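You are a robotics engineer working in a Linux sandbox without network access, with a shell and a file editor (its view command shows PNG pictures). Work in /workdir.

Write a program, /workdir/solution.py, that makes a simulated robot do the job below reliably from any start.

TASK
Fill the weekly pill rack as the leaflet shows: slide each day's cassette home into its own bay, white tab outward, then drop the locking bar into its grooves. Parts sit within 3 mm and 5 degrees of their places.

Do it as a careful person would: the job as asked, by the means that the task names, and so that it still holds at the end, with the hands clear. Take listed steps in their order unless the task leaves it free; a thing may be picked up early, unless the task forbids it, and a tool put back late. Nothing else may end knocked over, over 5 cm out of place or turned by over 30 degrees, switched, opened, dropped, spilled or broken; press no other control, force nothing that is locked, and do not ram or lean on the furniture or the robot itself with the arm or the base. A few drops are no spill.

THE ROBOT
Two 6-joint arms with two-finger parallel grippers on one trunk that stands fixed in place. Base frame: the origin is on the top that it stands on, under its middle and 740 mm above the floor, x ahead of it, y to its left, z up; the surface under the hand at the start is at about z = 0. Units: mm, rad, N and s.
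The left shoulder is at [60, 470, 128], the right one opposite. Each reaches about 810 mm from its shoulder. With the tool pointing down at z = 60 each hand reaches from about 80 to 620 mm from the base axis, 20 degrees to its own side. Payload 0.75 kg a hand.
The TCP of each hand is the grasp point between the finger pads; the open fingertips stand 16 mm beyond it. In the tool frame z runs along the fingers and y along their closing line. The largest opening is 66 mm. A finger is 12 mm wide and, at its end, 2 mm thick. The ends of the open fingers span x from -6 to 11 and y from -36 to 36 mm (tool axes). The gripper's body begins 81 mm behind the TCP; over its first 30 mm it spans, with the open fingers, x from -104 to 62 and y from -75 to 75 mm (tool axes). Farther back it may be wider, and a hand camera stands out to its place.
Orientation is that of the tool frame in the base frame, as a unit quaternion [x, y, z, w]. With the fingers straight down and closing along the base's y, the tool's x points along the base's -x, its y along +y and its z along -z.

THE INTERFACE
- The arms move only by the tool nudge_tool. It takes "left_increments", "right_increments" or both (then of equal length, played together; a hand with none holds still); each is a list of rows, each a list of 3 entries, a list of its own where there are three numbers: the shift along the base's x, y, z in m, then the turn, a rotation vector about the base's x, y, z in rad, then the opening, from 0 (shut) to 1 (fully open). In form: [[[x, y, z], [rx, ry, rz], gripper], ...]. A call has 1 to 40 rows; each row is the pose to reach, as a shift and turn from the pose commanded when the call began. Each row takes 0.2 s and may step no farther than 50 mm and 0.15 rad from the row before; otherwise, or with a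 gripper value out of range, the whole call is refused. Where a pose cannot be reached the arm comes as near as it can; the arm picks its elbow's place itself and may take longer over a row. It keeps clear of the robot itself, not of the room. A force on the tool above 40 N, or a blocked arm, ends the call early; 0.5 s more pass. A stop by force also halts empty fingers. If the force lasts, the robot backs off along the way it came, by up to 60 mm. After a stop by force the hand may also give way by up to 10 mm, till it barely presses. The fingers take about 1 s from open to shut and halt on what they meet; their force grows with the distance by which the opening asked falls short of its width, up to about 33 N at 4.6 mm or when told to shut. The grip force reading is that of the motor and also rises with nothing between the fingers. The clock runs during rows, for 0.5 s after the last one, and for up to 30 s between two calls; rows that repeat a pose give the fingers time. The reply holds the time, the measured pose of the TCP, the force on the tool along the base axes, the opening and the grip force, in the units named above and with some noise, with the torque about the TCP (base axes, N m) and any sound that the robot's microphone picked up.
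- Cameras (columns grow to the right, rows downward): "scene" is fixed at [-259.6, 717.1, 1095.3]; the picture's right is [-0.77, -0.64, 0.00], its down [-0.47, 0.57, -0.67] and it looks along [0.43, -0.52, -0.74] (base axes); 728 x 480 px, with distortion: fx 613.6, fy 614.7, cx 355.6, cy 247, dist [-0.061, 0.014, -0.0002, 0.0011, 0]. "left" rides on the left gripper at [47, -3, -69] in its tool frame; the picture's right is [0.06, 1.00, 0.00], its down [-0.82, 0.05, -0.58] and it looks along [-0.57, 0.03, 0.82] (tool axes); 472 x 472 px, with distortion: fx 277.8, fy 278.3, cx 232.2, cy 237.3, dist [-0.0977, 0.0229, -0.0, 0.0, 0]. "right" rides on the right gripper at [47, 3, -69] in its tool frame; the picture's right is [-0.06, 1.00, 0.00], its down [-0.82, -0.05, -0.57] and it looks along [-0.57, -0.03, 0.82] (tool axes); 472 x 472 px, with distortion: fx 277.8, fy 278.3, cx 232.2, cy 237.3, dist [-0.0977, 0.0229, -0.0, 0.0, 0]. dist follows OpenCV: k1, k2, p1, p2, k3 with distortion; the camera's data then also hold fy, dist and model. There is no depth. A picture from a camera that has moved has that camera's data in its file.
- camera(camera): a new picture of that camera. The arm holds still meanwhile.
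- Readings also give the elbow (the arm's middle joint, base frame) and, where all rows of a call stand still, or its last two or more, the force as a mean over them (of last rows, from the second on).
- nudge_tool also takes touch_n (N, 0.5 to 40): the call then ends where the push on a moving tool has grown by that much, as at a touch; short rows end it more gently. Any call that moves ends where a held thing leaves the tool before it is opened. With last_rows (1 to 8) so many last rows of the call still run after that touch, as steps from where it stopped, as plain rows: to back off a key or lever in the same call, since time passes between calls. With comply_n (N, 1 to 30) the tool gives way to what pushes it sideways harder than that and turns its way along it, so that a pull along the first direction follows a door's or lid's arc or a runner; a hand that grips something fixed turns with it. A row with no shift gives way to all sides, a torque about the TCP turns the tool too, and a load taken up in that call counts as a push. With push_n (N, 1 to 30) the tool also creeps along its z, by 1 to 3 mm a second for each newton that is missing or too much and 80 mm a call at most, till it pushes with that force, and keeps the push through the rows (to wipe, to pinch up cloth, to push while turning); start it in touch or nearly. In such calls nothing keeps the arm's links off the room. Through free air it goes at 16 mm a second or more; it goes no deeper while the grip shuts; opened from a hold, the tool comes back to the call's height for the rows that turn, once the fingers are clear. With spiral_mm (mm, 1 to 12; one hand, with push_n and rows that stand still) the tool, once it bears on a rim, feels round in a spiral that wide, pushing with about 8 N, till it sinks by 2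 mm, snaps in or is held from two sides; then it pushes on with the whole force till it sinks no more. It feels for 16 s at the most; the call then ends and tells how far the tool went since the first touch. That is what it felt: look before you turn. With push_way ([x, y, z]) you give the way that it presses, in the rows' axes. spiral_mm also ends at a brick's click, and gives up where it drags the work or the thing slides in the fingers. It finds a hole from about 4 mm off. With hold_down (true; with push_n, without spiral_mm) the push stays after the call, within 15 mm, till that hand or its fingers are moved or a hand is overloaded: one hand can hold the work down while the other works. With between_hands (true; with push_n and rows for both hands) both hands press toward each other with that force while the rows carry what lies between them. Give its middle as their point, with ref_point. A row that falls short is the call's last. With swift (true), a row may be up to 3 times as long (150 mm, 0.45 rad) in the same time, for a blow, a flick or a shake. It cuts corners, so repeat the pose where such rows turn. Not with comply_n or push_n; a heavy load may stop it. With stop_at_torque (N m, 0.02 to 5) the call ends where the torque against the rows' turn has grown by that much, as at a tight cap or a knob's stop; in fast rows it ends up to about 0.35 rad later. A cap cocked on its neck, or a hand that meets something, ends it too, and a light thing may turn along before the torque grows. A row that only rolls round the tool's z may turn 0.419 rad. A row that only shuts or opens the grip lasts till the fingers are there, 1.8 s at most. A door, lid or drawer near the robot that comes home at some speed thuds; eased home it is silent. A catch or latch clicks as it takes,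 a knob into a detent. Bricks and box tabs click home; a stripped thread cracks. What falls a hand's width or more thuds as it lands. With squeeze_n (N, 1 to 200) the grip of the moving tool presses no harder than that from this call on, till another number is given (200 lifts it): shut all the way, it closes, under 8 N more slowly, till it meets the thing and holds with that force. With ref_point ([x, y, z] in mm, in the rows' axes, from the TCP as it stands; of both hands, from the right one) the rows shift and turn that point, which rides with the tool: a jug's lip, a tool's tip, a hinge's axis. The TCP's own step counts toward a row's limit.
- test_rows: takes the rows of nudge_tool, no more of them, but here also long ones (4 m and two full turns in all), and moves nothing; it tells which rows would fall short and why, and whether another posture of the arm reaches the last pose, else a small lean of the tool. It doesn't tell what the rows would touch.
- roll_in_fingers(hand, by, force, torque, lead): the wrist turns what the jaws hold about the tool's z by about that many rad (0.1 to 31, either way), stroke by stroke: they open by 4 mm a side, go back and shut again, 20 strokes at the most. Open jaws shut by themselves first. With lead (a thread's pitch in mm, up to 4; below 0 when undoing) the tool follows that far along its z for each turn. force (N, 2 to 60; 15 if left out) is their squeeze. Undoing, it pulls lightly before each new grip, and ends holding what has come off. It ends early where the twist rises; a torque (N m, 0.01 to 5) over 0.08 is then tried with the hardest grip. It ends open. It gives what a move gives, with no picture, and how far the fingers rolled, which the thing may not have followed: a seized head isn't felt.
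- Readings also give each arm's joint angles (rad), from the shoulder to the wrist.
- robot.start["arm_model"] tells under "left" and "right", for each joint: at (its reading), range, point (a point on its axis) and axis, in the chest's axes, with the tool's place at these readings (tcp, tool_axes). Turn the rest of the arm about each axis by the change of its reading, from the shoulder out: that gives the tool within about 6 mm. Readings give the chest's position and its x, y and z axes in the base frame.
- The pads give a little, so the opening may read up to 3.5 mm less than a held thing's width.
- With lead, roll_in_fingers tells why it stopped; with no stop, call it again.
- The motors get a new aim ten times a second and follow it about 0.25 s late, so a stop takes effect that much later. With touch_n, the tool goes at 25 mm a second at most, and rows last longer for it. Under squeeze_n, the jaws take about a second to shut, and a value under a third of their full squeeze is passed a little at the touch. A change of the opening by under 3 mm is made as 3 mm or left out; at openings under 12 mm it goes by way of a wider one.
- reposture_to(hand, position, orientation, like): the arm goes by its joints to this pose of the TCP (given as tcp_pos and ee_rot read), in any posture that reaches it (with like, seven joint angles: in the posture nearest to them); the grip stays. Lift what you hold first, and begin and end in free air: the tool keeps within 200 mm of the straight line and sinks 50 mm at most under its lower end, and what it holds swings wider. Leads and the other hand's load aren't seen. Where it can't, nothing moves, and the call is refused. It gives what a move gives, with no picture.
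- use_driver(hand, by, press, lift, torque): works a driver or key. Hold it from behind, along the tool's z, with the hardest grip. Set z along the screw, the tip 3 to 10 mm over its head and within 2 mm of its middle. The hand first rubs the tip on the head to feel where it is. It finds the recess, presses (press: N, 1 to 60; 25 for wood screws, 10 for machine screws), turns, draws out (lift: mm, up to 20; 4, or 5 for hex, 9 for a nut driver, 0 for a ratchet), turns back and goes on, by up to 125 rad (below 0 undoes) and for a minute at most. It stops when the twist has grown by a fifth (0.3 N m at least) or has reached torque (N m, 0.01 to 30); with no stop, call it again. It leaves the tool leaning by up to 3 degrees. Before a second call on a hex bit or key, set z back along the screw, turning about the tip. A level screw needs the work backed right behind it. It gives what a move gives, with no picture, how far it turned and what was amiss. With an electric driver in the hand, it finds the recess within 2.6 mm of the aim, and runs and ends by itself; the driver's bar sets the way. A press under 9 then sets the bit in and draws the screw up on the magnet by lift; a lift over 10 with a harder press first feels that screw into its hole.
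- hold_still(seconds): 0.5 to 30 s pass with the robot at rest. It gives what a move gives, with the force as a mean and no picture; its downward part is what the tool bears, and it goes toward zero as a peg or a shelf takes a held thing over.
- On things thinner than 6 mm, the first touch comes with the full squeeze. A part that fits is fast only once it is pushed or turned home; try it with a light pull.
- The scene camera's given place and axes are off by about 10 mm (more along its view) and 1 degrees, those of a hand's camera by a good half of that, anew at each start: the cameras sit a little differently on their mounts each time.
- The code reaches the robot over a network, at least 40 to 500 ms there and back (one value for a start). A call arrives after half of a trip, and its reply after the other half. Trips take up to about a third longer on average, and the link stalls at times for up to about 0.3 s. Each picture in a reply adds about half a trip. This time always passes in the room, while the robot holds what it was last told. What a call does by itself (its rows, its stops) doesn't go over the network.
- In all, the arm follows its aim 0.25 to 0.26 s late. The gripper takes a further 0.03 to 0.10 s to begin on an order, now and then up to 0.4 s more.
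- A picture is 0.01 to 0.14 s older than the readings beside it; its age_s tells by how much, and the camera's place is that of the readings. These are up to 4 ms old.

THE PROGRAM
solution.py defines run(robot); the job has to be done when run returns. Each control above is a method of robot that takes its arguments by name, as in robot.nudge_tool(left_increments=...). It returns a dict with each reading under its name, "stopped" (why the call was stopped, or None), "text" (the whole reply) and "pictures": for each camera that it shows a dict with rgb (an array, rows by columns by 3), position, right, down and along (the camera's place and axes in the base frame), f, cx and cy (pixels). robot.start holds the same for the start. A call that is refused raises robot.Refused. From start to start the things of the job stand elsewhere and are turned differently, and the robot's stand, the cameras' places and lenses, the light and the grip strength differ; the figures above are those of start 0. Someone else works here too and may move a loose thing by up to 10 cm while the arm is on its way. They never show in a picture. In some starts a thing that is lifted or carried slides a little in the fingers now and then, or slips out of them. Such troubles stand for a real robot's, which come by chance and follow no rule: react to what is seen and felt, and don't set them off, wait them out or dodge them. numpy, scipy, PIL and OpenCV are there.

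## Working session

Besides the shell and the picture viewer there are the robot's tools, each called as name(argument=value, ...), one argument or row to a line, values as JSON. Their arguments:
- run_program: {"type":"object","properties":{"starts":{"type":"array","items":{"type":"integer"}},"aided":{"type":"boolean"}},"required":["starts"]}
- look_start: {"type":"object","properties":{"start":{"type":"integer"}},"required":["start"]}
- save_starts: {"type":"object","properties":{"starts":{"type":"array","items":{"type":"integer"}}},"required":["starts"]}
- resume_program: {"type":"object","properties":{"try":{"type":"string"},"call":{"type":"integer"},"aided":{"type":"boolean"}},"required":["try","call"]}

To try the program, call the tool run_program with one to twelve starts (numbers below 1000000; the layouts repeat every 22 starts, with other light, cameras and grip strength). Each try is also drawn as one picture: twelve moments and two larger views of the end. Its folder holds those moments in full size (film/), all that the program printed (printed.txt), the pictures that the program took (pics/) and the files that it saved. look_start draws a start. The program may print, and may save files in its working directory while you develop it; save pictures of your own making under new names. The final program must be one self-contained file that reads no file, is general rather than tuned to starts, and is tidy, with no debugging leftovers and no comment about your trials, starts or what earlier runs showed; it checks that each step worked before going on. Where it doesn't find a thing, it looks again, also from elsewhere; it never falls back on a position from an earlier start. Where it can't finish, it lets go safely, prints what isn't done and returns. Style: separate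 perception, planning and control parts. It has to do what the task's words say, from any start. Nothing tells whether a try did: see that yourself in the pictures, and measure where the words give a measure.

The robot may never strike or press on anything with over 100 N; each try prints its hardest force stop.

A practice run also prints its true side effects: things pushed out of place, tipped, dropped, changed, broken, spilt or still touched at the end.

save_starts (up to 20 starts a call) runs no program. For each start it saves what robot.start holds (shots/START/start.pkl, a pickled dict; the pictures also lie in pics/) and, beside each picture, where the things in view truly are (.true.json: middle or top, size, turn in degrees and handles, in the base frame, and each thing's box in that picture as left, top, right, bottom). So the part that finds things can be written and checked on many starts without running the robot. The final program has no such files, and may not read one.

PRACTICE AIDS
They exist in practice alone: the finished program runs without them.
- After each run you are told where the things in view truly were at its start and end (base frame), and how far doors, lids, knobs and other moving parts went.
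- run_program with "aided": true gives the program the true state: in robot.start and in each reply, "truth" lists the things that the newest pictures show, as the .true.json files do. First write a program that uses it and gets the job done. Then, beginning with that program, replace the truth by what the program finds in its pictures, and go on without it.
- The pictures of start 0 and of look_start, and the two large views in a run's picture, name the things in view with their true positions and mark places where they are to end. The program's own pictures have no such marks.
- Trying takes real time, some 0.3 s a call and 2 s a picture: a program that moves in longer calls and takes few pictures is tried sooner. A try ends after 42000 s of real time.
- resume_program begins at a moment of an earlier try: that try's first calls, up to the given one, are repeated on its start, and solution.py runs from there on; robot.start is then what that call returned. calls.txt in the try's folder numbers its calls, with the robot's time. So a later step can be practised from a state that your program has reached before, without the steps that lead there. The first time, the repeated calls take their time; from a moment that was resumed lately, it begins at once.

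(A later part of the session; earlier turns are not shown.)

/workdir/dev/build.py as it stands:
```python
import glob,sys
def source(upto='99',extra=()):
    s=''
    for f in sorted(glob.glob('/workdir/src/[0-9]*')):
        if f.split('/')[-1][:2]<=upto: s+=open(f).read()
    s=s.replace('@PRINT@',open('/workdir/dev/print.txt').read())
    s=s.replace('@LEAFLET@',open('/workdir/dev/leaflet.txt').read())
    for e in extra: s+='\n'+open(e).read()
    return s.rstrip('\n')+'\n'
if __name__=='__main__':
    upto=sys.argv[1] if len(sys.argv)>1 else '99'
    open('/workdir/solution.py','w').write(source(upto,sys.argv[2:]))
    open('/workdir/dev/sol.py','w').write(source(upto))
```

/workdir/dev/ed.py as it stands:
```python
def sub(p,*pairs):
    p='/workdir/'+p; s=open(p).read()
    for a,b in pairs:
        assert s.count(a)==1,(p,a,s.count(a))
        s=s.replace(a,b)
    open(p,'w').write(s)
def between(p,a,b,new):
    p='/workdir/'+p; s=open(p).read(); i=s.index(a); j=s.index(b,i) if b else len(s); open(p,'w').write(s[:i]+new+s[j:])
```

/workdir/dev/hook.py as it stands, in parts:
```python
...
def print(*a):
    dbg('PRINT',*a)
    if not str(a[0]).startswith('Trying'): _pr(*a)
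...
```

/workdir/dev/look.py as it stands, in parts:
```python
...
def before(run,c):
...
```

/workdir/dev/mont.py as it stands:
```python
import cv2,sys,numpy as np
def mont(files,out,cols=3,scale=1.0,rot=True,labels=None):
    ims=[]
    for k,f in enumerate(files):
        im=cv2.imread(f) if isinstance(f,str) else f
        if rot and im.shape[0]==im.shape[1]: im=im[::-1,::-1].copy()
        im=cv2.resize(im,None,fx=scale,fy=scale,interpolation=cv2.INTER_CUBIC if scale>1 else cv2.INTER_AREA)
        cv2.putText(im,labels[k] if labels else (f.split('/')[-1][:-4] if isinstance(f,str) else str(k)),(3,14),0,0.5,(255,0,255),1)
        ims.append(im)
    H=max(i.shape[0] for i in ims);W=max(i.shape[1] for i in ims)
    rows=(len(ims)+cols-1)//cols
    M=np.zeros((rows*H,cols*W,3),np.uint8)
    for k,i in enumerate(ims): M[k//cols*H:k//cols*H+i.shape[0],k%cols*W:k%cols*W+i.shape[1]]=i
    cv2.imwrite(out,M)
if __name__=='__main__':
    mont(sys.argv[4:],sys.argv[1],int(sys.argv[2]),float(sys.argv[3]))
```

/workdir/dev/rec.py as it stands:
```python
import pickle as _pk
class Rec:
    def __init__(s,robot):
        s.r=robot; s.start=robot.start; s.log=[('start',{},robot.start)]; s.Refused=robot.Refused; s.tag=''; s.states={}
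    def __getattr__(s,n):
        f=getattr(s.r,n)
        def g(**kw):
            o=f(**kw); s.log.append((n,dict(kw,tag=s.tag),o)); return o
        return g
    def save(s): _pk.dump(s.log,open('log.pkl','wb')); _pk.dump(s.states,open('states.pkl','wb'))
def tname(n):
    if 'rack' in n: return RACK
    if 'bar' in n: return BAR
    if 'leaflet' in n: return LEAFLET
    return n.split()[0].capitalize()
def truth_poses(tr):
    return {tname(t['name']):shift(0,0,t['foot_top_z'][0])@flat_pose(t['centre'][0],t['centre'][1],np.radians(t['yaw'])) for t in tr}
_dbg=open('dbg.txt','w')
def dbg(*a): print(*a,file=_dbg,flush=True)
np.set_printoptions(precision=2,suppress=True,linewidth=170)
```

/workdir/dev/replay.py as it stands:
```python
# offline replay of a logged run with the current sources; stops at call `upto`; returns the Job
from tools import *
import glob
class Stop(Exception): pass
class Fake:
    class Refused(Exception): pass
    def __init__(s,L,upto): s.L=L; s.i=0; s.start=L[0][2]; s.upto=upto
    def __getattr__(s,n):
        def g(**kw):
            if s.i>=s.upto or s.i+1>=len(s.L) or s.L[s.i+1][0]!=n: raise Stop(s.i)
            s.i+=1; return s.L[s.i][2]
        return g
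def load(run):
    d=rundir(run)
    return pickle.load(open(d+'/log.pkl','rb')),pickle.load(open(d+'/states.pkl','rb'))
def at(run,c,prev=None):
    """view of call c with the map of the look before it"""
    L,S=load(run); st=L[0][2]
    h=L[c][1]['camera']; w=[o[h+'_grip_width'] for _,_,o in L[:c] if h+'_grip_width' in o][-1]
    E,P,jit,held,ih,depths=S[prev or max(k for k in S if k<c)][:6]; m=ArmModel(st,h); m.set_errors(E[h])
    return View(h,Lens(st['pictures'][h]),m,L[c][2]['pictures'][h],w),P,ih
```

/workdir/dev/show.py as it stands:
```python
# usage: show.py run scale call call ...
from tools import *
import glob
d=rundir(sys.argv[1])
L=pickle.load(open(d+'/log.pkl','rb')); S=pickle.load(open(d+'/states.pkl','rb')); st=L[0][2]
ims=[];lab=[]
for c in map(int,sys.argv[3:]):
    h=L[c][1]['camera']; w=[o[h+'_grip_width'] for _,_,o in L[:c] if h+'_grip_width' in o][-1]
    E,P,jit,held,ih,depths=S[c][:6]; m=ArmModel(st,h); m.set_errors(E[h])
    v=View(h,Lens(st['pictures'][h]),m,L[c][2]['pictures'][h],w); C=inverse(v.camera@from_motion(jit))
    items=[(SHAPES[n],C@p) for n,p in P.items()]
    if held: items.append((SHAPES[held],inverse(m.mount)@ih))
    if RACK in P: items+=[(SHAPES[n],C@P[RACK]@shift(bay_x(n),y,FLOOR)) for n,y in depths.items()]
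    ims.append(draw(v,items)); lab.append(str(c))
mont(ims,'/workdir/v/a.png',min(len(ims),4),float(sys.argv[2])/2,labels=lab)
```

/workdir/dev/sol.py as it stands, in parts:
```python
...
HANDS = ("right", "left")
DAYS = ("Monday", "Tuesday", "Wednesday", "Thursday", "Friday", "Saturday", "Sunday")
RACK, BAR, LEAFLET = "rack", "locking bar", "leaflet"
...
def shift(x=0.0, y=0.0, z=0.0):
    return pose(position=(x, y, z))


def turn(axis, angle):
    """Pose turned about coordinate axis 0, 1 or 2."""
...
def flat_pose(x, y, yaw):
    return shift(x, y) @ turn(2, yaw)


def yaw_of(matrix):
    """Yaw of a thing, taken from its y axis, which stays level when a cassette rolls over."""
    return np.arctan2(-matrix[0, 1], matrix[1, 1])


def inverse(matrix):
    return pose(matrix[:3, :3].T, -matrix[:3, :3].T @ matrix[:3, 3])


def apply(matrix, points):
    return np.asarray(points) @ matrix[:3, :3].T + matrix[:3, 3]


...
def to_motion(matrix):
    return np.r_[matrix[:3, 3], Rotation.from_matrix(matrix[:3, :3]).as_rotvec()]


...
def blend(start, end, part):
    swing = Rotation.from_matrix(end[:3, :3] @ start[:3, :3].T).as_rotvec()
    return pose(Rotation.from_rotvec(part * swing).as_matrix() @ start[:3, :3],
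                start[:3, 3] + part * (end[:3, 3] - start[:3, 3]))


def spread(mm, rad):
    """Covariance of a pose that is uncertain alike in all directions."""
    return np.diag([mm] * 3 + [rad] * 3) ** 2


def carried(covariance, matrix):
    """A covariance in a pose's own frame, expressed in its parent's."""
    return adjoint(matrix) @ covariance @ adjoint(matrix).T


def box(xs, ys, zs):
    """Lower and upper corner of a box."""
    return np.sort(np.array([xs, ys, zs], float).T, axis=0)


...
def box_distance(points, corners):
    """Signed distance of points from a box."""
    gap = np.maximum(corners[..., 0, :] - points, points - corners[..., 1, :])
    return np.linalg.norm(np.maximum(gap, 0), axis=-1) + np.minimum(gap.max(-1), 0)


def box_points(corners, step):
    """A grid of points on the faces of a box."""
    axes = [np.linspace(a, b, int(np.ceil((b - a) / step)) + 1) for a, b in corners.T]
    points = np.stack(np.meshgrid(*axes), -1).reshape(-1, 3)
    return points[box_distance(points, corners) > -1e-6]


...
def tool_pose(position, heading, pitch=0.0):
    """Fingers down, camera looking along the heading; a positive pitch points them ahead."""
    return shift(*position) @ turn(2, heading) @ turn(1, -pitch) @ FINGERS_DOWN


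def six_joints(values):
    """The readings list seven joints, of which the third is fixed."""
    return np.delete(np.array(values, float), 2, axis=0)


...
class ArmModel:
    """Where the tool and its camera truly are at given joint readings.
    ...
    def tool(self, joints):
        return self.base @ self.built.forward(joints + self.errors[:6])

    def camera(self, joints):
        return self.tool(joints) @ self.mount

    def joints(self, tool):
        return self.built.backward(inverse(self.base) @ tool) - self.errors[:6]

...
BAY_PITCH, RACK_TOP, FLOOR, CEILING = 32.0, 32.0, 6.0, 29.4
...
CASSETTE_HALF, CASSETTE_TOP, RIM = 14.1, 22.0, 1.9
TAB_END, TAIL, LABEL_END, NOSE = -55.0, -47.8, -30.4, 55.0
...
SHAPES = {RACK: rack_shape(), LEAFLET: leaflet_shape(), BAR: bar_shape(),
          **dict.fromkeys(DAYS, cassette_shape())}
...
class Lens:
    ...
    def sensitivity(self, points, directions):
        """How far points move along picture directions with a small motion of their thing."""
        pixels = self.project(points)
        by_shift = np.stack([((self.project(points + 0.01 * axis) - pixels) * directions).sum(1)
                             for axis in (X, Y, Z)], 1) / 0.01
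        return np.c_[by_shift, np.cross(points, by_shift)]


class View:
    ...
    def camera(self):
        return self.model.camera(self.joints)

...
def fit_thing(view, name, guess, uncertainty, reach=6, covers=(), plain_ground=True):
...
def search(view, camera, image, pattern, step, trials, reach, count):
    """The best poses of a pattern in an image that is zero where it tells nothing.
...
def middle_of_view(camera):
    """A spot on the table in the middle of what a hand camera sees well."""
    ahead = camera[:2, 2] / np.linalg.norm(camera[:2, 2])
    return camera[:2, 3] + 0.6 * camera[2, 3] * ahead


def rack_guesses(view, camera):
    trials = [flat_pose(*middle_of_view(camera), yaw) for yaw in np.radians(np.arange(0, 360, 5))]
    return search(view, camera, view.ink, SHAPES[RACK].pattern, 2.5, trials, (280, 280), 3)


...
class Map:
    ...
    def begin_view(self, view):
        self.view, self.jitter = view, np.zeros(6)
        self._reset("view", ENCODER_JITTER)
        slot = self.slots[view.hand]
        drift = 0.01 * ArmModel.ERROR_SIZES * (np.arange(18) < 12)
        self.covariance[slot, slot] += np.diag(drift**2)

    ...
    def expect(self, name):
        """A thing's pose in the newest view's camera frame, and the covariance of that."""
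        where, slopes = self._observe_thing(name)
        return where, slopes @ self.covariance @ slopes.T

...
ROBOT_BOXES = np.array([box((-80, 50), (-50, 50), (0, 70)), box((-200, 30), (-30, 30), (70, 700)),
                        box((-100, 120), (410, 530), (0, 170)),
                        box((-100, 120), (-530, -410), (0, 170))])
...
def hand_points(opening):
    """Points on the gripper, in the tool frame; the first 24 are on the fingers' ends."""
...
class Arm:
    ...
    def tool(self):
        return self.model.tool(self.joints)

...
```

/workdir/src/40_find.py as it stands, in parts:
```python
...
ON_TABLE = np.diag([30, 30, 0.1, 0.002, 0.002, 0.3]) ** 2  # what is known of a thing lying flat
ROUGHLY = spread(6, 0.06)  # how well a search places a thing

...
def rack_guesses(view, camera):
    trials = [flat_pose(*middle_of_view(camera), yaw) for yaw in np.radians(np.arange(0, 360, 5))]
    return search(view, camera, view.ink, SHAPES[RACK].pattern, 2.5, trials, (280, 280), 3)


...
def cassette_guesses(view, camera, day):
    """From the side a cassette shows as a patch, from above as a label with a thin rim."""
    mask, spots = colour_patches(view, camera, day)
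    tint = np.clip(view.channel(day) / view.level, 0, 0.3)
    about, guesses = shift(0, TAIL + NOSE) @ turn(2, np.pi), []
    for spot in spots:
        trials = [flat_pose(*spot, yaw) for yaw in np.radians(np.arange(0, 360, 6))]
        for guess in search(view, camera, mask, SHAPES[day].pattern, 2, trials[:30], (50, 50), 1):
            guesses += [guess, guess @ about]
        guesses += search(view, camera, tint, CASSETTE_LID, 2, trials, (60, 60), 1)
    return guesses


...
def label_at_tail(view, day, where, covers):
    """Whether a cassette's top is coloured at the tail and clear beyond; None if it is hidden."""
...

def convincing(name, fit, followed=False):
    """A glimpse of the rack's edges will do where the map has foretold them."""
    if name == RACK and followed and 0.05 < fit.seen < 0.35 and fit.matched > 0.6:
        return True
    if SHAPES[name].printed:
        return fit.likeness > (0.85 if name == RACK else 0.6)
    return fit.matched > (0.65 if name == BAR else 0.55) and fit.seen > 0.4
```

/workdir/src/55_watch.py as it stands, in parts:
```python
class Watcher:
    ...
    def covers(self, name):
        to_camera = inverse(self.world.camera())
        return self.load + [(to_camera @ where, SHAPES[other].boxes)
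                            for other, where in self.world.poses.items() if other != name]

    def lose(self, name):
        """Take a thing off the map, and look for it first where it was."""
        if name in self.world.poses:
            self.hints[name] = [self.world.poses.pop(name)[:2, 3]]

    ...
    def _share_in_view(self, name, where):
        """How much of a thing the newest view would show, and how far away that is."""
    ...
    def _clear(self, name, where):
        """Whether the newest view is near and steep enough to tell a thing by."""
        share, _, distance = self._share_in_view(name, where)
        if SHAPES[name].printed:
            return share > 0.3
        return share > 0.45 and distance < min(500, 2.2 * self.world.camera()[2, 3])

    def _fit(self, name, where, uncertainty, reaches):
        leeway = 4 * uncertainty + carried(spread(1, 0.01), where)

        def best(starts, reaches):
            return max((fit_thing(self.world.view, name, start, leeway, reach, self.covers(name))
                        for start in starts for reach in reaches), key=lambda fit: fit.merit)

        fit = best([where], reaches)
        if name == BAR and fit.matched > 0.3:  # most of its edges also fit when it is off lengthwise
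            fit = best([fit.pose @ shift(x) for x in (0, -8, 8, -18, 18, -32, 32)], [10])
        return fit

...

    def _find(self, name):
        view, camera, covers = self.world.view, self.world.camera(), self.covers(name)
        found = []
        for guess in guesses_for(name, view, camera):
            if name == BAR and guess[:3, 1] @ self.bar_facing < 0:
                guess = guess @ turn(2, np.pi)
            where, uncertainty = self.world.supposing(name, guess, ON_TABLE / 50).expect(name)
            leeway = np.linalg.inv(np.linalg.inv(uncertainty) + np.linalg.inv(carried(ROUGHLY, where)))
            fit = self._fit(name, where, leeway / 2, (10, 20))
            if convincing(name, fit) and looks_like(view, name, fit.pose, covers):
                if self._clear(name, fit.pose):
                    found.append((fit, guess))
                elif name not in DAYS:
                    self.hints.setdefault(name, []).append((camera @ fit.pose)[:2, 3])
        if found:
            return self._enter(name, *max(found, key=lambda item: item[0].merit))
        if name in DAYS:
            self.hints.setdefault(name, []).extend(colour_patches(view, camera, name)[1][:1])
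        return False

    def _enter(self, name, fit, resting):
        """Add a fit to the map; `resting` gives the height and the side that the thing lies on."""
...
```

View /workdir/v/a.png

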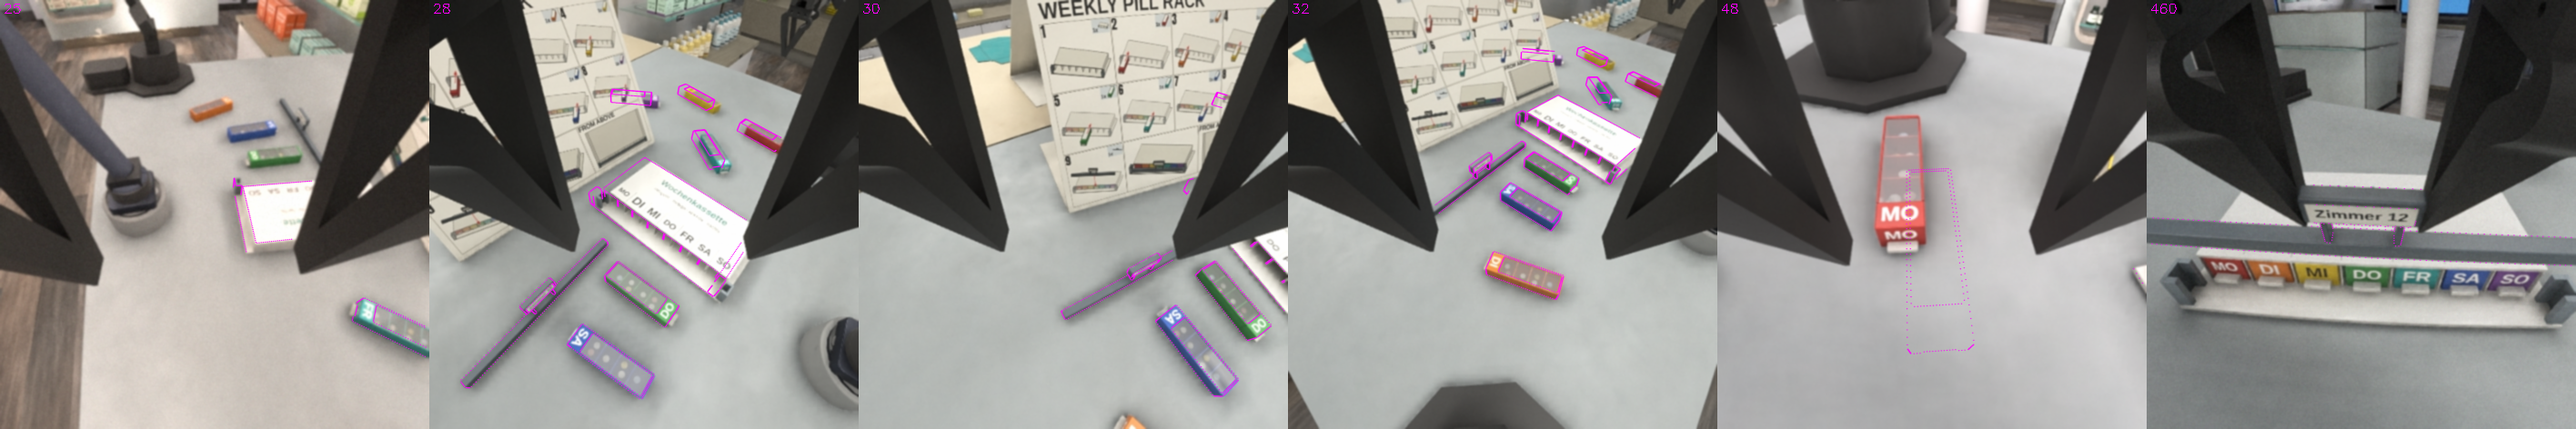

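```bash
cd /workdir/dev && cat > t21.py <<'E'
from look import *
W,wa,v,held,ih=before(sys.argv[1],int(sys.argv[2])); W.begin_view(v); C=W.camera()
mt=cv2.minMaxLoc; sc=[]
for g in rack_guesses(v,C): print(to_motion(inverse(W.poses[RACK])@g))
tr=[W.poses[RACK]@turn(2,a) for a in np.arange(-5,6)*.03]
class CV:
    def __getattr__(s,n): return getattr(cv2,n)
    def minMaxLoc(s,x): r=mt(x); sc.append(round(r[1],2)); return r
sol.cv2=CV()
g=search(v,C,v.ink,SHAPES[RACK].pattern,2.5,tr,(40,40),1); print(sc,[to_motion(inverse(W.poses[RACK])@x) for x in g])
sc.clear(); rack_guesses(v,C); print(sorted(sc)[-8:])
print(middle_of_view(C),C[:3,3],W.poses[RACK][:3,3])
E
python t21.py 017.5 28;  grep -n -B3 "Trouble" ../runs/017_start4/dbg.txt | cut -c1-150; python b2.py rac 017.5 017.4 017.9 017.11 017.13 017.7
```

```text
[ -10.25 -295.71   -0.04   -0.      0.     -1.54]
[ -63.84 -259.79   -0.02    0.      0.      1.6 ]
[ -12.03 -235.74   -0.03   -0.      0.     -1.54]
[0.28, 0.26, 0.32, 0.46, 0.57, 0.5, 0.36, 0.28, 0.22, 0.25, 0.26] [array([  9.1 , -30.29,   0.  ,   0.  ,   0.  ,  -0.03])]
[0.47, 0.48, 0.49, 0.5, 0.51, 0.52, 0.53, 0.54]
[327.73   5.75] [215.48 181.21 347.14] [295.16 -61.94   0.  ]
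99-  look#183 l Thu,rac slid [  0.2  -0.2  -0.5 -10.   -0.2  -5.9] nose [   2.7  -11.4   38.1  -31.     2.4 -180. ]
100-  look#190 l Thu,rac slid [ -0.4   1.9   7.5 322.9   6.7  11.2] nose [   3.9   -5.6   25.4  298.8  -19.5 -165.7]
101-  look#196 l Thu slid [ -0.    1.7   7.5 303.    2.6  -0.9]
102:!! Trouble the rack is not where it was call 197
--
130-  swing l 5 z 188 miss [0.3 0.5 3.2] [ 0. -3.  4.]
131-  swing r 5 z 191 miss [ 0.2  0.1 -4.3] [ 4.  5. -2.]
132-  look#243 r 
133:!! Trouble the Friday is not where it was call 243
017.5 4/6 49s BAD115ra(25,0.7) BAD127ra(27,0.7)
017.4 5/6 152s 435ra(0.7,166)
017.9 4/4 61s 
017.11 3/3 23s 
017.13 9/9 166s 
017.7 5/5 112s 
```

```bash
cd /workdir/dev && python show.py 017.4 .8 183 190 196 243; sed -n 96,112p ../runs/017_start4/dbg.txt | cut -c1-150; python - <<'E'
from replay import *
L,S=load('017.4')
for c in range(181,198):
    n,kw,o=L[c]
    if n=='nudge_tool':
        T=[t for t in o.get('truth',[]) if 'thurs' in t['name']]
        print(c,len(kw['left_increments']),o['left_tcp_pos'],o['left_grip_width'],o['left_ft_force'],o['stopped'],T and T[0]['centre'])
E
```

```text
  look#176 l Thu
> slide_in left Thursday call 181
  swing l 6 z 76 miss [-1.1 -0.5 -0.2] [-1.  2. -7.]
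  look#183 l Thu,rac slid [  0.2  -0.2  -0.5 -10.   -0.2  -5.9] nose [   2.7  -11.4   38.1  -31.     2.4 -180. ]
  look#190 l Thu,rac slid [ -0.4   1.9   7.5 322.9   6.7  11.2] nose [   3.9   -5.6   25.4  298.8  -19.5 -165.7]
  look#196 l Thu slid [ -0.    1.7   7.5 303.    2.6  -0.9]
!! Trouble the rack is not where it was call 197
PRINT Trying again: the rack is not where it was.
> lay_down left  call 197
  swing l 5 z 157 miss [-2.3  0.2 -3.6] [ 1.  8. -4.]
  look#199 l  slid [0. 0. 0. 0. 0. 0.]
  look#204 l Thu,loc
  swing l 5 z 188 miss [ 0.6 -0.4  2.4] [-2. -8.  1.]
  swing r 5 z 188 miss [ 2.3 -1.8 -2.7] [-10.   1.  -1.]
  look#207 r rac,loc,Sat
> pick Thursday left  call 207
  swing r 5 z 188 miss [0.2 0.2 2.9] [-1. -9.  1.]
181 5 [481.2, 178.1, 57.2] 27.0 [0.1, -0.2, -5.0] None [522.0, 169.0, 47.0]
182 28 [255.8, 2.6, 70.8] 27.0 [1.0, -2.4, 2.5] None [238.0, -37.0, 56.0]
184 5 [257.0, 1.5, 39.9] 27.0 [0.1, -0.6, 5.0] None [240.0, -37.0, 35.0]
185 4 [258.1, -2.0, 35.0] 27.0 [-3.0, 10.0, 2.0] None [241.0, -40.0, 33.0]
186 4 [257.9, -2.9, 34.9] 27.0 [-3.7, 9.0, 1.6] None [242.0, -40.0, 33.0]
187 4 [256.3, -1.8, 31.6] 27.0 [0.2, 2.1, 4.1] None [240.0, -39.0, 31.0]
188 4 [255.1, -1.2, 30.8] 27.0 [5.2, -9.5, -1.0] None [239.0, -38.0, 31.0]
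189 4 [252.6, -2.9, 32.6] 27.0 [-0.4, 2.3, -3.5] None [236.0, -40.0, 33.0]
191 9 [251.9, -5.0, 30.7] 27.0 [-3.6, 12.6, 2.0] None [238.0, -40.0, 32.0]
192 4 [251.8, -5.0, 30.6] 27.0 [-3.5, 10.2, 3.0] None [238.0, -40.0, 32.0]
193 4 [251.5, -5.0, 29.6] 27.0 [-3.5, 10.2, 2.4] None [238.0, -40.0, 32.0]
194 4 [255.5, -4.4, 30.3] 27.0 [2.5, -5.9, -2.6] None [241.0, -39.0, 33.0]
195 4 [253.1, -2.2, 27.8] 27.0 [5.3, -11.3, -0.1] None [240.0, -37.0, 31.0]
197 9 [247.8, 2.4, 25.1] 27.0 [-4.7, 15.4, 2.1] None [238.0, -31.0, 30.0]
```

View /workdir/v/a.png

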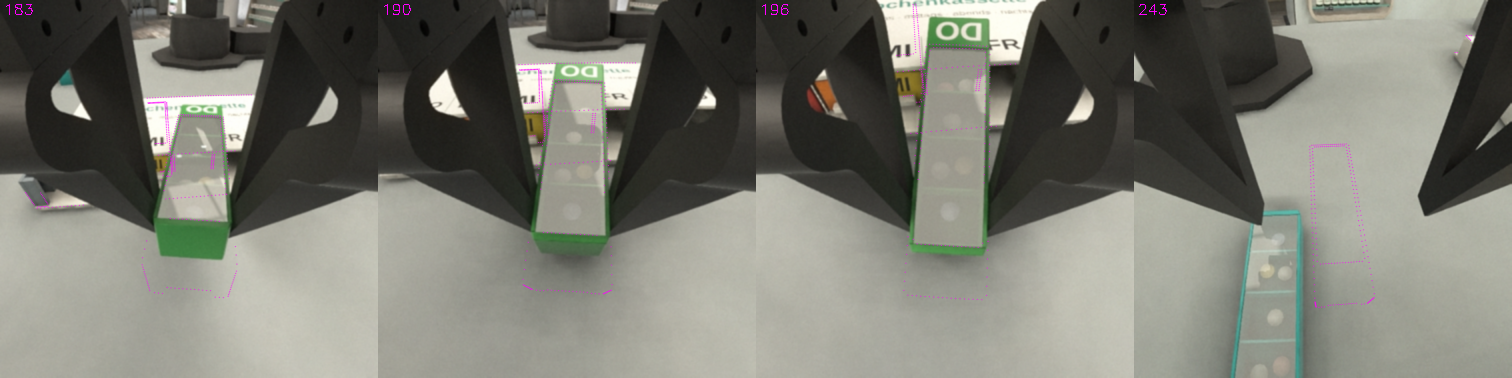

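```bash
cd /workdir/dev && grep -n "Thu" ../runs/017_start4/dbg.txt | head -8 | cut -c1-100; python - <<'E'
from b2 import *
L,S=load('017.4')
for c in sorted(S):
    if c>180: break
    P=S[c][1]
    if 'Thursday' in P and (c<45 or c>170): print(c,P['Thursday'][:2,3],round(np.degrees(yaw_of(P['Thursday']))))
E
python look.py 017.4 176;  python show.py 017.4 1 30 176
```

```text
16:  look#28 l Wed,rac,loc,Sat,Thu,Sun,lea
18:  look#30 l Thu,loc,Sat,lea
94:> pick Thursday left  call 174
96:  look#176 l Thu
97:> slide_in left Thursday call 181
99:  look#183 l Thu,rac slid [  0.2  -0.2  -0.5 -10.   -0.2  -5.9] nose [   2.7  -11.4   38.1  -31. 
100:  look#190 l Thu,rac slid [ -0.4   1.9   7.5 322.9   6.7  11.2] nose [   3.9   -5.6   25.4  298.
101:  look#196 l Thu slid [ -0.    1.7   7.5 303.    2.6  -0.9]
28 [498.91 170.33] -100
30 [498.48 170.41] -100
32 [499.07 170.2 ] -100
34 [499.51 170.03] -100
42 [499.6  170.09] -100
174 [499.87 170.21] -100
176 [500.17 170.08] -100
  Thur r12 seen 1.00 m 0.65 like 0.00 [  0.1  -0.1  -1.1 -18.9  -2.3  -4.5]
  Thur r15 seen 1.00 m 0.65 like 0.00 [  0.1  -0.1  -1.1 -19.   -2.3  -4.5]
  surprise 2.5
{'Thursday'}
```

View /workdir/v/a.png

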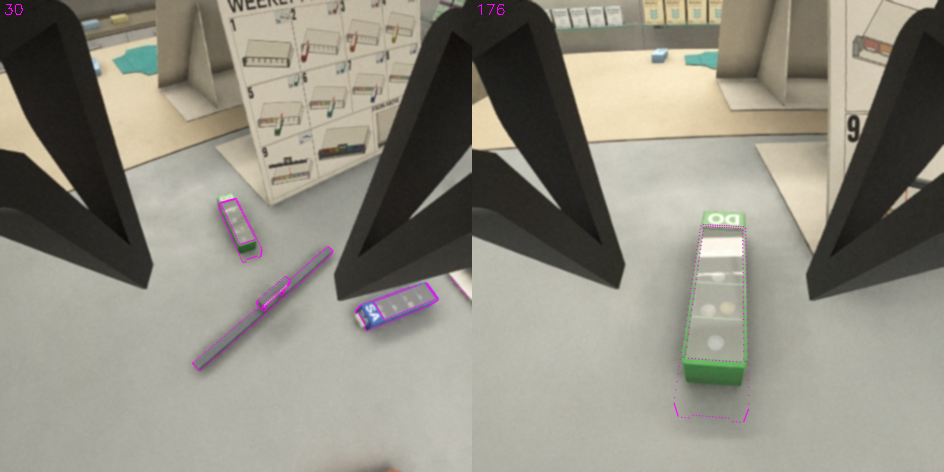

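```bash
cd /workdir && cat > /tmp/e.py <<'E'
import sys; sys.path.insert(0,'/workdir/dev')
from ed import *
between('src/55_watch.py','    def _fit(self','    def _find(self','''    def _fit(self, name, starts, uncertainty, reaches):
        leeway = 4 * uncertainty + carried(spread(1, 0.01), starts[0])

        def best(starts, reaches):
            return max((fit_thing(self.world.view, name, start, leeway, reach, self.covers(name))
                        for start in starts for reach in reaches), key=lambda fit: fit.merit)

        fit = best(starts, reaches)
        if name == BAR and fit.matched > 0.3:  # most of its edges also fit when it is off lengthwise
            fit = best([fit.pose @ shift(x) for x in (0, -8, 8, -18, 18, -32, 32)], [10])
        if name in DAYS and fit.matched > 0.4:  # its body or its window also fit the other way round
            other = best([fit.pose @ about for about in REVERSALS], [8])
            if other.matched > fit.matched + 0.08 and other.seen > 0.8 * fit.seen:
                fit = other
        return fit

    def _follow(self, name):
        world, view = self.world, self.world.view
        where, uncertainty = world.expect(name)
        share, points, distance = self._share_in_view(name, where)
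        if share < (0.05 if name == RACK else 0.4) or distance > 600:
            return False
        slopes = view.lens.sensitivity(points[::10], np.full((len(points[::10]), 2), 0.7))
        reach = 3 + 3 * np.sqrt(((slopes @ uncertainty) * slopes).sum(1).max())
        fit = self._fit(name, [where], uncertainty, {np.clip(reach, 6, 12), np.clip(reach, 6, 28)})
        if reach > 20 and not convincing(name, fit):
            tilts = itertools.product((-0.05, 0, 0.05), repeat=2)
            fit = self._fit(name, [turn(0, a) @ turn(1, b) @ where for a, b in tilts], uncertainty, [12])
        bay = BAY_PITCH * view.lens.focal[0] / distance
        if (convincing(name, fit, foretold=reach < 0.6 * bay)
                and not (name in DAYS and self._clear(name, where)
                         and label_at_tail(view, name, fit.pose, self.covers(name)) is False)
                and self._enter(name, fit, world.poses[name])):
            return True
        if share > 0.3 and self._find(name):
            return True
        if share > 0.8 and distance < 350 and reach < 12:
            self.lose(name)
        return False

''')
sub('src/55_watch.py',("self._fit(name, where, leeway / 2, (10, 20))","self._fit(name, [where], leeway / 2, (10, 20))"))
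between('src/40_find.py','def convincing(','    if SHAPES[name].printed','''def convincing(name, fit, foretold=False):
    """The rack's edges alone will do where the map has foretold them to less than a bay."""
    if name == RACK and foretold and fit.seen > 0.05 and fit.matched > (0.6, 0.75)[fit.seen > 0.35]:
        return True
''')
sub('src/40_find.py',("(0.6, 0.75)[fit.seen > 0.35]:","0.6 + 0.2 * fit.seen:"),
("    about, guesses = shift(0, TAIL + NOSE) @ turn(2, np.pi), []\n","    guesses = []\n"),
("guess @ about]","guess @ REVERSALS[0]]"),
("ROUGHLY = ","REVERSALS = [flat_pose(0, y, np.pi) for y in (TAIL + NOSE, LABEL_END + NOSE - RIM)]\nROUGHLY = "),
("np.arange(0, 360, 5))]\n    return search(view, camera, view.ink, SHAPES[RACK].pattern, 2.5, trials, (280, 280), 3)","np.arange(0, 360, 4))]\n    return search(view, camera, view.ink, SHAPES[RACK].pattern, 2.5, trials, (280, 280), 5)"))
E
python /tmp/e.py;  python dev/build.py 99 dev/rec.py dev/hook.py && cd dev && python look.py 017.4 176; python look.py 017.5 28 | grep -v "^  [FlTS][roha]" | tail -14; python look.py 017.13 460 | head -3;  python look.py 017.13 48 | tail -12
```

```text
  Thur r12 seen 1.00 m 0.65 like 0.00 [  0.1  -0.1  -1.1 -18.9  -2.3  -4.5]
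  Thur r15 seen 1.00 m 0.65 like 0.00 [  0.1  -0.1  -1.1 -19.   -2.3  -4.5]
  Thur r8 seen 1.00 m 0.52 like 0.00 [-0.  -2.   0.5 -6.6 -0.1  0. ]
  Thur r8 seen 1.00 m 0.87 like 0.00 [ 0.   0.2  0.4  0.2 -0.6  0.1]
  surprise 85884.0
  surprise 2.8
{'Thursday'}
  rack r12 seen 0.93 m 0.85 like 0.97 [ -7.1 -13.1  -0.9 -38.   53.2 -12.4]
  rack r12 seen 0.93 m 0.84 like 0.97 [ 10.3  -1.    1.7 -10.8  22.6 -40.9]
  surprise 4.9
  surprise 0.2
  surprise 0.9
  Tues r10 seen 0.00 m 0.00 like 0.00 [0. 0. 0. 0. 0. 0.]
  Tues r20 seen 0.00 m 0.00 like 0.00 [0. 0. 0. 0. 0. 0.]
  Tues r10 seen 0.00 m 0.00 like 0.00 [0. 0. 0. 0. 0. 0.]
  Tues r20 seen 0.00 m 0.00 like 0.00 [0. 0. 0. 0. 0. 0.]
  Tues r10 seen 0.00 m 0.00 like 0.00 [0. 0. 0. 0. 0. 0.]
  Tues r20 seen 0.00 m 0.00 like 0.00 [0. 0. 0. 0. 0. 0.]
  surprise 0.5
  surprise 0.0
{'Friday', 'rack', 'Saturday', 'Thursday', 'locking bar'}
  rack r8 seen 0.84 m 0.89 like 0.00 [ 0.2 -0.4 -0.   0.4  0.4  0.7]
  surprise 0.4
{'rack'}
  Mond r20 seen 1.00 m 0.58 like 0.00 [  1.3  -4.3  -0.1   0.9   1.6 -48. ]
  Mond r8 seen 1.00 m 0.75 like 0.00 [ 0.1  5.1 -0.5 10.4 -0.4  1.8]
  Mond r8 seen 1.00 m 0.53 like 0.00 [-0.   0.1  0.   1.6  1.7  1.4]
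  Mond r10 seen 1.00 m 0.75 like 0.00 [ -1.7   0.9  -0.5  11.2  -1.9 -46.3]
  Mond r20 seen 1.00 m 0.75 like 0.00 [ -1.7   0.9  -0.4  11.4  -1.8 -46.2]
  Mond r8 seen 1.00 m 0.59 like 0.00 [-0.   4.8  0.4  1.9  3.4 -1.1]
  Mond r8 seen 1.00 m 0.92 like 0.00 [-0.1  1.7 -0.6 20.   0.9 -0.6]
  Mond r10 seen 0.71 m 0.16 like 0.00 [ 0.5 -1.4  0.2 -1.   0.3 40.1]
  Mond r20 seen 0.71 m 0.16 like 0.00 [ 0.5 -1.4  0.2 -1.   0.3 39.8]
  surprise 1399.7
  surprise 0.4
{'Monday'}
```

```bash
cd /workdir && cat > dev/e8.py <<'E'
import pickle
def run(robot):
    out=[]
    for hand in HANDS:
        m=ArmModel(robot.start,hand); t0=m.tool(six_joints(robot.start[hand+'_joint angles'])); s=-1 if hand=='left' else 1
        def test(tag,tools):
            rows=[[((p[:3,3]-t0[:3,3])/1000).tolist(),to_motion(p@inverse(t0))[3:].tolist(),.7] for p in tools]
            try: r=robot.test_rows(**{hand+'_increments':rows})['text']
            except robot.Refused as e: r='REFUSED '+str(e)
            out.append((hand,tag,tools,r))
        for b,h,p,z in itertools.product((0,.6,1.3) if s>0 else (-.6,),(0,.8,-.8,1.57,-1.57,2.4,-2.4),(0,.3,-.3),(20,75)):
            test(('base',b,h,p,z),[tool_pose(np.r_[m.built.shoulder[:2]+r*np.array([np.cos(b),np.sin(b)]),z],b+h,p) for r in range(260,70,-8)])
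        for y,h,z in itertools.product((-150,-75,0,50) if s>0 else (0,),(0,.8,-.8,1.57,-1.57,2.4,-2.4),(20,100)):
            test(('post',y,h,0,z),[tool_pose((x,y,z),s*1.2+h,0) for x in range(220,20,-8)])
    pickle.dump(out,open('self.pkl','wb')); print(out[0][3][:600])
E
python dev/build.py 10 dev/e8.py
```

```text
(no output)
```

run_program(
  starts=[11],
  aided=true,
)

```text
start 11: the program ran to its end; ended at 37 s after 238 calls; force stops 0; side effects: none; picture: runs/018_start11/film.png
truly, at the start (base frame, mm): weekly pill rack middle [295.0, -144.0, 16.0], turned -163.0 degrees; monday pill cassette middle [114.0, -327.0, 11.0], turned -100.0 degrees; tuesday pill cassette middle [234.0, 277.0, 11.0], turned 52.0 degrees; wednesday pill cassette middle [277.0, -310.0, 11.0], turned 87.0 degrees; thursday pill cassette middle [213.0, 78.0, 11.0], turned 17.0 degrees; friday pill cassette middle [486.0, -433.0, 11.0], turned 132.0 degrees; saturday pill cassette middle [327.0, 79.0, 11.0], turned -146.0 degrees; sunday pill cassette middle [397.0, -344.0, 11.0], turned 4.0 degrees; locking bar middle [406.0, 106.0, 22.0], turned -84.0 degrees; leaflet middle [577.0, -11.0, 133.0], turned -92.0 degrees
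truly, at the end (base frame, mm): weekly pill rack middle [295.0, -144.0, 16.0], turned -163.0 degrees; monday pill cassette middle [114.0, -327.0, 11.0], turned -100.0 degrees; tuesday pill cassette middle [234.0, 277.0, 11.0], turned 52.0 degrees; wednesday pill cassette middle [277.0, -310.0, 11.0], turned 87.0 degrees; thursday pill cassette middle [213.0, 78.0, 11.0], turned 17.0 degrees; friday pill cassette middle [486.0, -433.0, 11.0], turned 132.0 degrees; saturday pill cassette middle [327.0, 79.0, 11.0], turned -146.0 degrees; sunday pill cassette middle [397.0, -344.0, 11.0], turned 4.0 degrees; locking bar middle [406.0, 106.0, 22.0], turned -84.0 degrees; leaflet middle [577.0, -11.0, 133.0], turned -92.0 degrees
right hand would fall short: row 17, 18, 19, 20, 21, 22, 23, 24 (row 17: the arm would meet the robot's body; short by 7.0 mm and 0.0 rad; no clear posture reaches the last pose from here)
```

```bash
cd /workdir && python dev/build.py 99 dev/rec.py dev/hook.py; cd dev; cat > t22.py <<'E'
from tools import *
import re,collections
O=pickle.load(open('/workdir/runs/018_start11/self.pkl','rb')); st=pickle.load(open('/workdir/shots/11/start.pkl','rb'))
M={h:ArmModel(st,h) for h in HANDS}; D=collections.OrderedDict(); why=collections.Counter()
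for hand,tag,tools,r in O:
    m=re.search(r'fall short: row (\d+)',r); k=int(m.group(1))-1 if m else None
    w=re.search(r'\(row \d+: ([^;]*)',r); why[w.group(1) if w else r[:40]]+=1
    key=(hand[0],tag[0],tag[1],tag[3],tag[4])
    if k is None: s='  -   '
    else:
        t=tools[k]; q=M[hand].joints(t); g=box_distance(apply(t,hand_points(46))[:,None],ROBOT_BOXES).min()
        s='%3d/%3d'%((260-8*k if tag[0]=='base' else 220-8*k),g)+('' if 'body' in r[:200] else '*')
    D.setdefault(key,{})[tag[2]]=s
print(why)
for k,v in D.items(): print(k,*[v[h] for h in sorted(v)],sep=' ')
E
python t22.py
```

```text
Counter({"the arm would meet the robot's body": 204, 'every row is in reach': 18, 'joint 6 at its end (1 is at the shoulder)': 16})
('r', 'base', 0, 0, 20) 164/-23 164/ 28 164/  7 132/ -6 164/  7 164/ 28 164/-23
('r', 'base', 0, 0, 75) 140/-14 148/ 12 140/-14 116/-22 140/-14 148/ 12 140/-14
('r', 'base', 0, 0.3, 20) 148/-18 164/ 28 180/ -3 180/ 15 172/-11 164/ 28 148/-18
('r', 'base', 0, 0.3, 75) 132/  0 140/  4 148/-23 116/-39 140/-31 148/ 12 140/  6
('r', 'base', 0, -0.3, 20) 172/-29 164/ 28 156/ 17 116/ -1 156/ 17 164/ 28 172/-29
('r', 'base', 0, -0.3, 75) 140/-41 148/ 12 140/  1 116/ -1 140/  1 140/  4 140/-41
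('r', 'base', 0.6, 0, 20) 164/-21 172/ 13 172/  6 132/-19 172/ -2 172/ 15 164/-26
('r', 'base', 0.6, 0, 75) 140/-14 148/ -6 148/-13 116/-31 148/-14 148/ -4 140/-14
('r', 'base', 0.6, 0.3, 20) 148/-28 172/ 13 180/-13 188/  4 180/ -2 172/ 13 148/-23
('r', 'base', 0.6, 0.3, 75) 140/  1 156/ -1 148/-33 116/-41 148/-25 156/  2 140/  6
('r', 'base', 0.6, -0.3, 20) 180/-16 172/ 13 156/ 17 116/-16 156/  6 172/ 13 180/-18
('r', 'base', 0.6, -0.3, 75) 140/-40 156/  0 148/ 11 116/-16 148/  1 148/ -5 140/-40
('r', 'base', 1.3, 0, 20) 156/-36 164/ 16 164/  2 124/-22 164/  6 156/  7 260/ 71*
('r', 'base', 1.3, 0, 75) 132/-14 140/ -6 140/-14 116/-26 140/-14 140/ -5 260/ 71*
('r', 'base', 1.3, 0.3, 20) 148/-18 164/ 15 172/ -8 180/  6 172/-18 164/ 15 260/ 86*
('r', 'base', 1.3, 0.3, 75) 132/  6 140/  0 140/-30 116/-42 140/-34 140/ -6 260/ 87*
('r', 'base', 1.3, -0.3, 20) 172/-28 164/ 15 156/  7 116/-10 148/ 14 156/  8 260/ 52*
('r', 'base', 1.3, -0.3, 75) 140/-41 140/ -6 140/  0 116/-10 140/  6 140/  0 260/ 52*
('r', 'post', -150, 0, 20)   -      -      -      -      -      -    220/ 95*
('r', 'post', -150, 0, 100)   -      -      -      -      -      -    220/117*
('r', 'post', -75, 0, 20)  28/-24  36/-24  68/-11  60/-19  60/-28  84/-20 220/ 53*
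('r', 'post', -75, 0, 100)   -      -      -      -     36/-28  60/-26 220/ 67*
('r', 'post', 0, 0, 20) 100/-13  68/-28  68/-28 100/-13 100/-11  92/-21 220/ 53*
('r', 'post', 0, 0, 100)  60/-25  36/-29  36/-28  60/-25  60/-29  68/-24 220/ 63*
('r', 'post', 50, 0, 20)  84/-12  76/-27  44/-27  60/-19  84/-13  76/-29 220/ 57*
('r', 'post', 50, 0, 100)  52/-25  44/-28   -      -     44/-25  36/-29 220/ 75*
('l', 'base', -0.6, 0, 20) 164/-26 172/ 15 172/ -2 132/-19 172/  6 172/ 13 164/-21
('l', 'base', -0.6, 0, 75) 140/-14 156/  1 148/-14 116/-31 148/-13 156/ -1 140/-14
('l', 'base', -0.6, 0.3, 20) 148/-23 172/ 13 180/ -2 188/  4 180/-13 172/ 13 148/-28
('l', 'base', -0.6, 0.3, 75) 140/  6 156/  2 148/-25 116/-41 148/-33 156/ -1 140/  1
('l', 'base', -0.6, -0.3, 20) 180/-18 172/ 13 156/  6 116/-16 156/ 17 172/ 13 180/-16
('l', 'base', -0.6, -0.3, 75) 140/-40 156/  1 148/  1 116/-16 148/ 11 156/  0 140/-40
('l', 'post', 0, 0, 20) 220/ 53*  92/-21 100/-11 100/-13  68/-28  68/-28 100/-13
('l', 'post', 0, 0, 100) 220/ 63*  68/-24  60/-29  60/-25  36/-28  36/-29  60/-25
```

```bash
cd /workdir/dev; cat > t23.py <<'E'
from tools import *
import re
from scipy.optimize import minimize,differential_evolution
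O=pickle.load(open('/workdir/runs/018_start11/self.pkl','rb')); T=[]
for hand,tag,tools,r in O:
    m=re.search(r'fall short: row (\d+)',r)
    if tag[0]=='base' and m and 'body' in r[:200]:
        k=int(m.group(1))-1; T.append(shift(-60,470 if hand=='right' else -470)@blend(tools[k-1],tools[k],.5))
T=np.array(T)
def gap(p):
    R1,H1,R2,y,zr,xc,zc,xb,zb,yb,xr=p
    pts=np.array([(s*xr,t*y,z) for s in(-1,0,1) for t in (-1,1) for z in (zr,-111)]+[(xc,t*20,z) for t in (-1,0,1) for z in (zc,-95)]+[(xb,t*yb,z) for t in (-1,0,1) for z in (zb,-120)])
    P=np.einsum('nij,kj->nki',T[:,:3,:3],pts)+T[:,None,:3,3]; r=np.linalg.norm(P[...,:2],axis=2)
    return np.minimum(r-R2,np.maximum(r-R1,P[...,2]-H1)).min(1)
res=differential_evolution(lambda p:(gap(p)**2).mean(),[(80,130),(60,130),(50,90),(74,76),(-90,-40),(30,80),(-90,-40),(-110,-30),(-110,-50),(5,60),(5,40)],seed=1,maxiter=400,tol=1e-3)
g=gap(res.x); print(res.x.round(),g.std(),g.min(),g.max())
E
python t23.py
```

```text
[103. 116.  58.  74. -44.  38. -43. -62. -66.  30.  24.] 6.809338059601123 -16.620686323398076 24.731917334121007
```

```bash
cd /workdir/dev; cat >> t23.py <<'E'
def gap2(p):
    H,L,xa,za,ra,x1,z1,r1,x2,z2,r2=p
    pts=np.array([(xa,L,za),(xa,-L,za),(x1,0,z1),(x2,0,z2)]); rs=np.array([ra,ra,r1,r2])
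    P=np.einsum('nij,kj->nki',T[:,:3,:3],pts)+T[:,None,:3,3]; r=np.linalg.norm(P[...,:2],axis=2)
    return (np.hypot(r,np.maximum(P[...,2]-H,0))-rs).min(1)
res=differential_evolution(lambda p:(gap2(p)**2).mean(),[(0,150),(10,90),(-40,40),(-130,-30),(50,170),(0,90),(-130,-20),(50,170),(-110,0),(-130,-20),(50,170)],seed=1,maxiter=600,tol=1e-3)
g=gap2(res.x); print(res.x.round(),g.std(),g.min(),g.max())
def gap3(p):
    R1,H1,R2,x0,x1,y,z0,z1=p
    pts=box_points(box((x0,x1),(-y,y),(z1,z0)),40)
    P=np.einsum('nij,kj->nki',T[:,:3,:3],pts)+T[:,None,:3,3]; r=np.linalg.norm(P[...,:2],axis=2)
    return np.minimum(r-R2,np.maximum(r-R1,P[...,2]-H1)).min(1)
res=differential_evolution(lambda p:(gap3(p)**2).mean(),[(60,130),(40,130),(40,90),(-104,-20),(20,70),(40,80),(-90,-20),(-160,-100)],seed=1,maxiter=100,tol=1e-3)
g=gap3(res.x); print(res.x.round(),g.std(),g.min(),g.max())
E
sed -i '/^res=differential_evolution(lambda p:(gap(p)/d;/^g=gap(res/d' t23.py; time python t23.py
```

```text
[  30.   34.    3.  -30.  143.   67. -128.  126. -110.  -60.  124.] 5.968622688200748 -14.724153907503478 11.319873170312718
[ 121.  110.   66.  -20.   20.   49.  -39. -113.] 5.33862421653013 -11.79544248383155 19.474015036940074
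real	0m20.400s
user	0m20.390s
sys	0m0.073s
```

```bash
cd /workdir/dev; python - <<'E'
s=open('t23.py').read(); open('t23.py','w').write(s[:s.index('def gap(p)')]+'''
F=hand_points(46)[:216]; F=F[[i for i in range(216) if i%12 in (2,11)]]
def gap4(p):
    R0,k,R2,Hk,xr0,xr1,y,zr,xc,zc,xb,zb,yb=p
    pts=np.r_[F,[(x,t*y,z) for x in(xr0,xr1) for t in (-1,1) for z in (zr,-111)]+[(xc,t*20,z) for t in (-1,0,1) for z in (zc,-95)]+[(xb,t*yb,z) for t in (-1,0,1) for z in (zb,-120)]]
    P=np.einsum('nij,kj->nki',T[:,:3,:3],pts)+T[:,None,:3,3]; r=np.linalg.norm(P[...,:2],axis=2)
    return (r-np.maximum(R2,R0-k*np.maximum(P[...,2]-Hk,0))).min(1)
res=differential_evolution(lambda p:(gap4(p)**2).mean(),[(90,160),(0,2),(40,90),(0,100),(-40,0),(0,40),(60,80),(-90,-50),(30,80),(-90,-40),(-110,-30),(-120,-50),(5,60)],seed=1,maxiter=250,tol=1e-3,popsize=10)
g=gap4(res.x); print(res.x.round(1),g.std(),g.min(),g.max())
rest=[(tag,x) for (h,tag,_,r),x in zip([o for o in O if o[1][0]=='base' and 'body' in o[3][:200]],g) if abs(x)>8]
print([(t[1:],round(x)) for t,x in rest])
''')
E
time python t23.py
```

```text
[ 118.8    2.    47.8   67.8  -30.    32.7   80.   -89.5   51.8  -66.1 -110.  -114.3   48.9] 5.677997458621898 -10.424754475631545 13.428887288652646
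[((0, 0, -0.3, 20), -10), ((0, 0, -0.3, 75), -10), ((0, 0.8, 0.3, 20), -10), ((0, 2.4, -0.3, 20), -9), ((0, -2.4, -0.3, 20), -9), ((0.6, 0, -0.3, 20), -10), ((0.6, 0, -0.3, 75), -10), ((0.6, 1.57, 0, 20), 8), ((0.6, 1.57, 0.3, 75), 11), ((0.6, -1.57, 0, 20), 8), ((0.6, -1.57, 0.3, 75), 11), ((0.6, -1.57, -0.3, 75), 13), ((1.3, 0, -0.3, 20), -10), ((1.3, 0, -0.3, 75), -10), ((1.3, 0.8, 0.3, 20), -10), ((1.3, -0.8, 0.3, 20), -10), ((1.3, -2.4, 0, 20), -8), ((1.3, -2.4, -0.3, 20), -9), ((-0.6, 0, -0.3, 20), -10), ((-0.6, 0, -0.3, 75), -10), ((-0.6, 1.57, 0, 20), 8), ((-0.6, 1.57, 0, 75), 13), ((-0.6, 1.57, 0.3, 75), 11), ((-0.6, 1.57, -0.3, 75), 13), ((-0.6, -1.57, 0, 20), 8), ((-0.6, -1.57, 0, 75), 13), ((-0.6, -1.57, 0.3, 75), 11), ((-0.6, -1.57, -0.3, 75), 13)]
real	0m21.459s
user	0m23.090s
sys	0m0.046s
```

```bash
cd /workdir/dev; python - <<'E'
s=open('t23.py').read(); open('t24.py','w').write(s[:s.index('F=hand')]+'''
tags=[o[1] for o in O if o[1][0]=='base' and 'body' in o[3][:200]]
P=np.einsum('nij,kj->nki',T[:,:3,:3],hand_points(46))+T[:,None,:3,3]; r=np.linalg.norm(P[...,:2],axis=2)
near=np.array([abs(t[2])<2 for t in tags])
for zs,rs in (((68,104),(119,50)),((60,100),(122,60)),((50,100),(130,70)),((60,90),(125,70)),((65,80),(122,72))):
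    g=(r-np.interp(P[...,2],zs,rs)).min(1); print(zs,rs,np.percentile(g[near],[0,10,50,90,100]),np.percentile(g[~near],[0,50,100]))
res=differential_evolution(lambda p:((r-np.interp(P[...,2],(p[0],p[0]+p[1]),p[2:])).min(1)[near]**2).mean(),[(20,90),(5,80),(100,150),(30,90)],seed=1,maxiter=40)
p=res.x; g=(r-np.interp(P[...,2],(p[0],p[0]+p[1]),p[2:])).min(1); print(p,np.percentile(g[near],[0,10,50,90,100]))
print([(t[1:],round(x)) for t,x in zip(tags,g) if x>9])
''')
E
python t24.py
```

```text
(68, 104) (119, 50) [-53.03 -30.04  -2.85   5.53  13.19] [-74.64 -23.79  -4.06]
(60, 100) (122, 60) [-46.56 -28.72  -3.34   6.46  13.05] [-67.34 -33.79 -14.06]
(50, 100) (130, 70) [-54.41 -36.18  -7.68   8.38  15.5 ] [-65.66 -43.79 -24.06]
(60, 90) (125, 70) [-54.41 -35.55  -6.34   4.22  10.05] [-68.45 -43.79 -24.06]
(65, 80) (122, 72) [-56.41 -34.98  -5.82   4.7   10.19] [-72.15 -45.79 -26.06]
[ 72.38   5.38 115.13  30.  ] [-26.17  -9.31  -2.02   7.56  13.77]
[((0.6, 1.57, 0.3, 75), 14), ((0.6, -1.57, 0.3, 75), 14), ((0.6, -1.57, -0.3, 75), 14), ((-0.6, 1.57, 0, 75), 14), ((-0.6, 1.57, 0.3, 75), 14), ((-0.6, 1.57, -0.3, 75), 14), ((-0.6, -1.57, 0, 75), 14), ((-0.6, -1.57, 0.3, 75), 14), ((-0.6, -1.57, -0.3, 75), 14)]
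```

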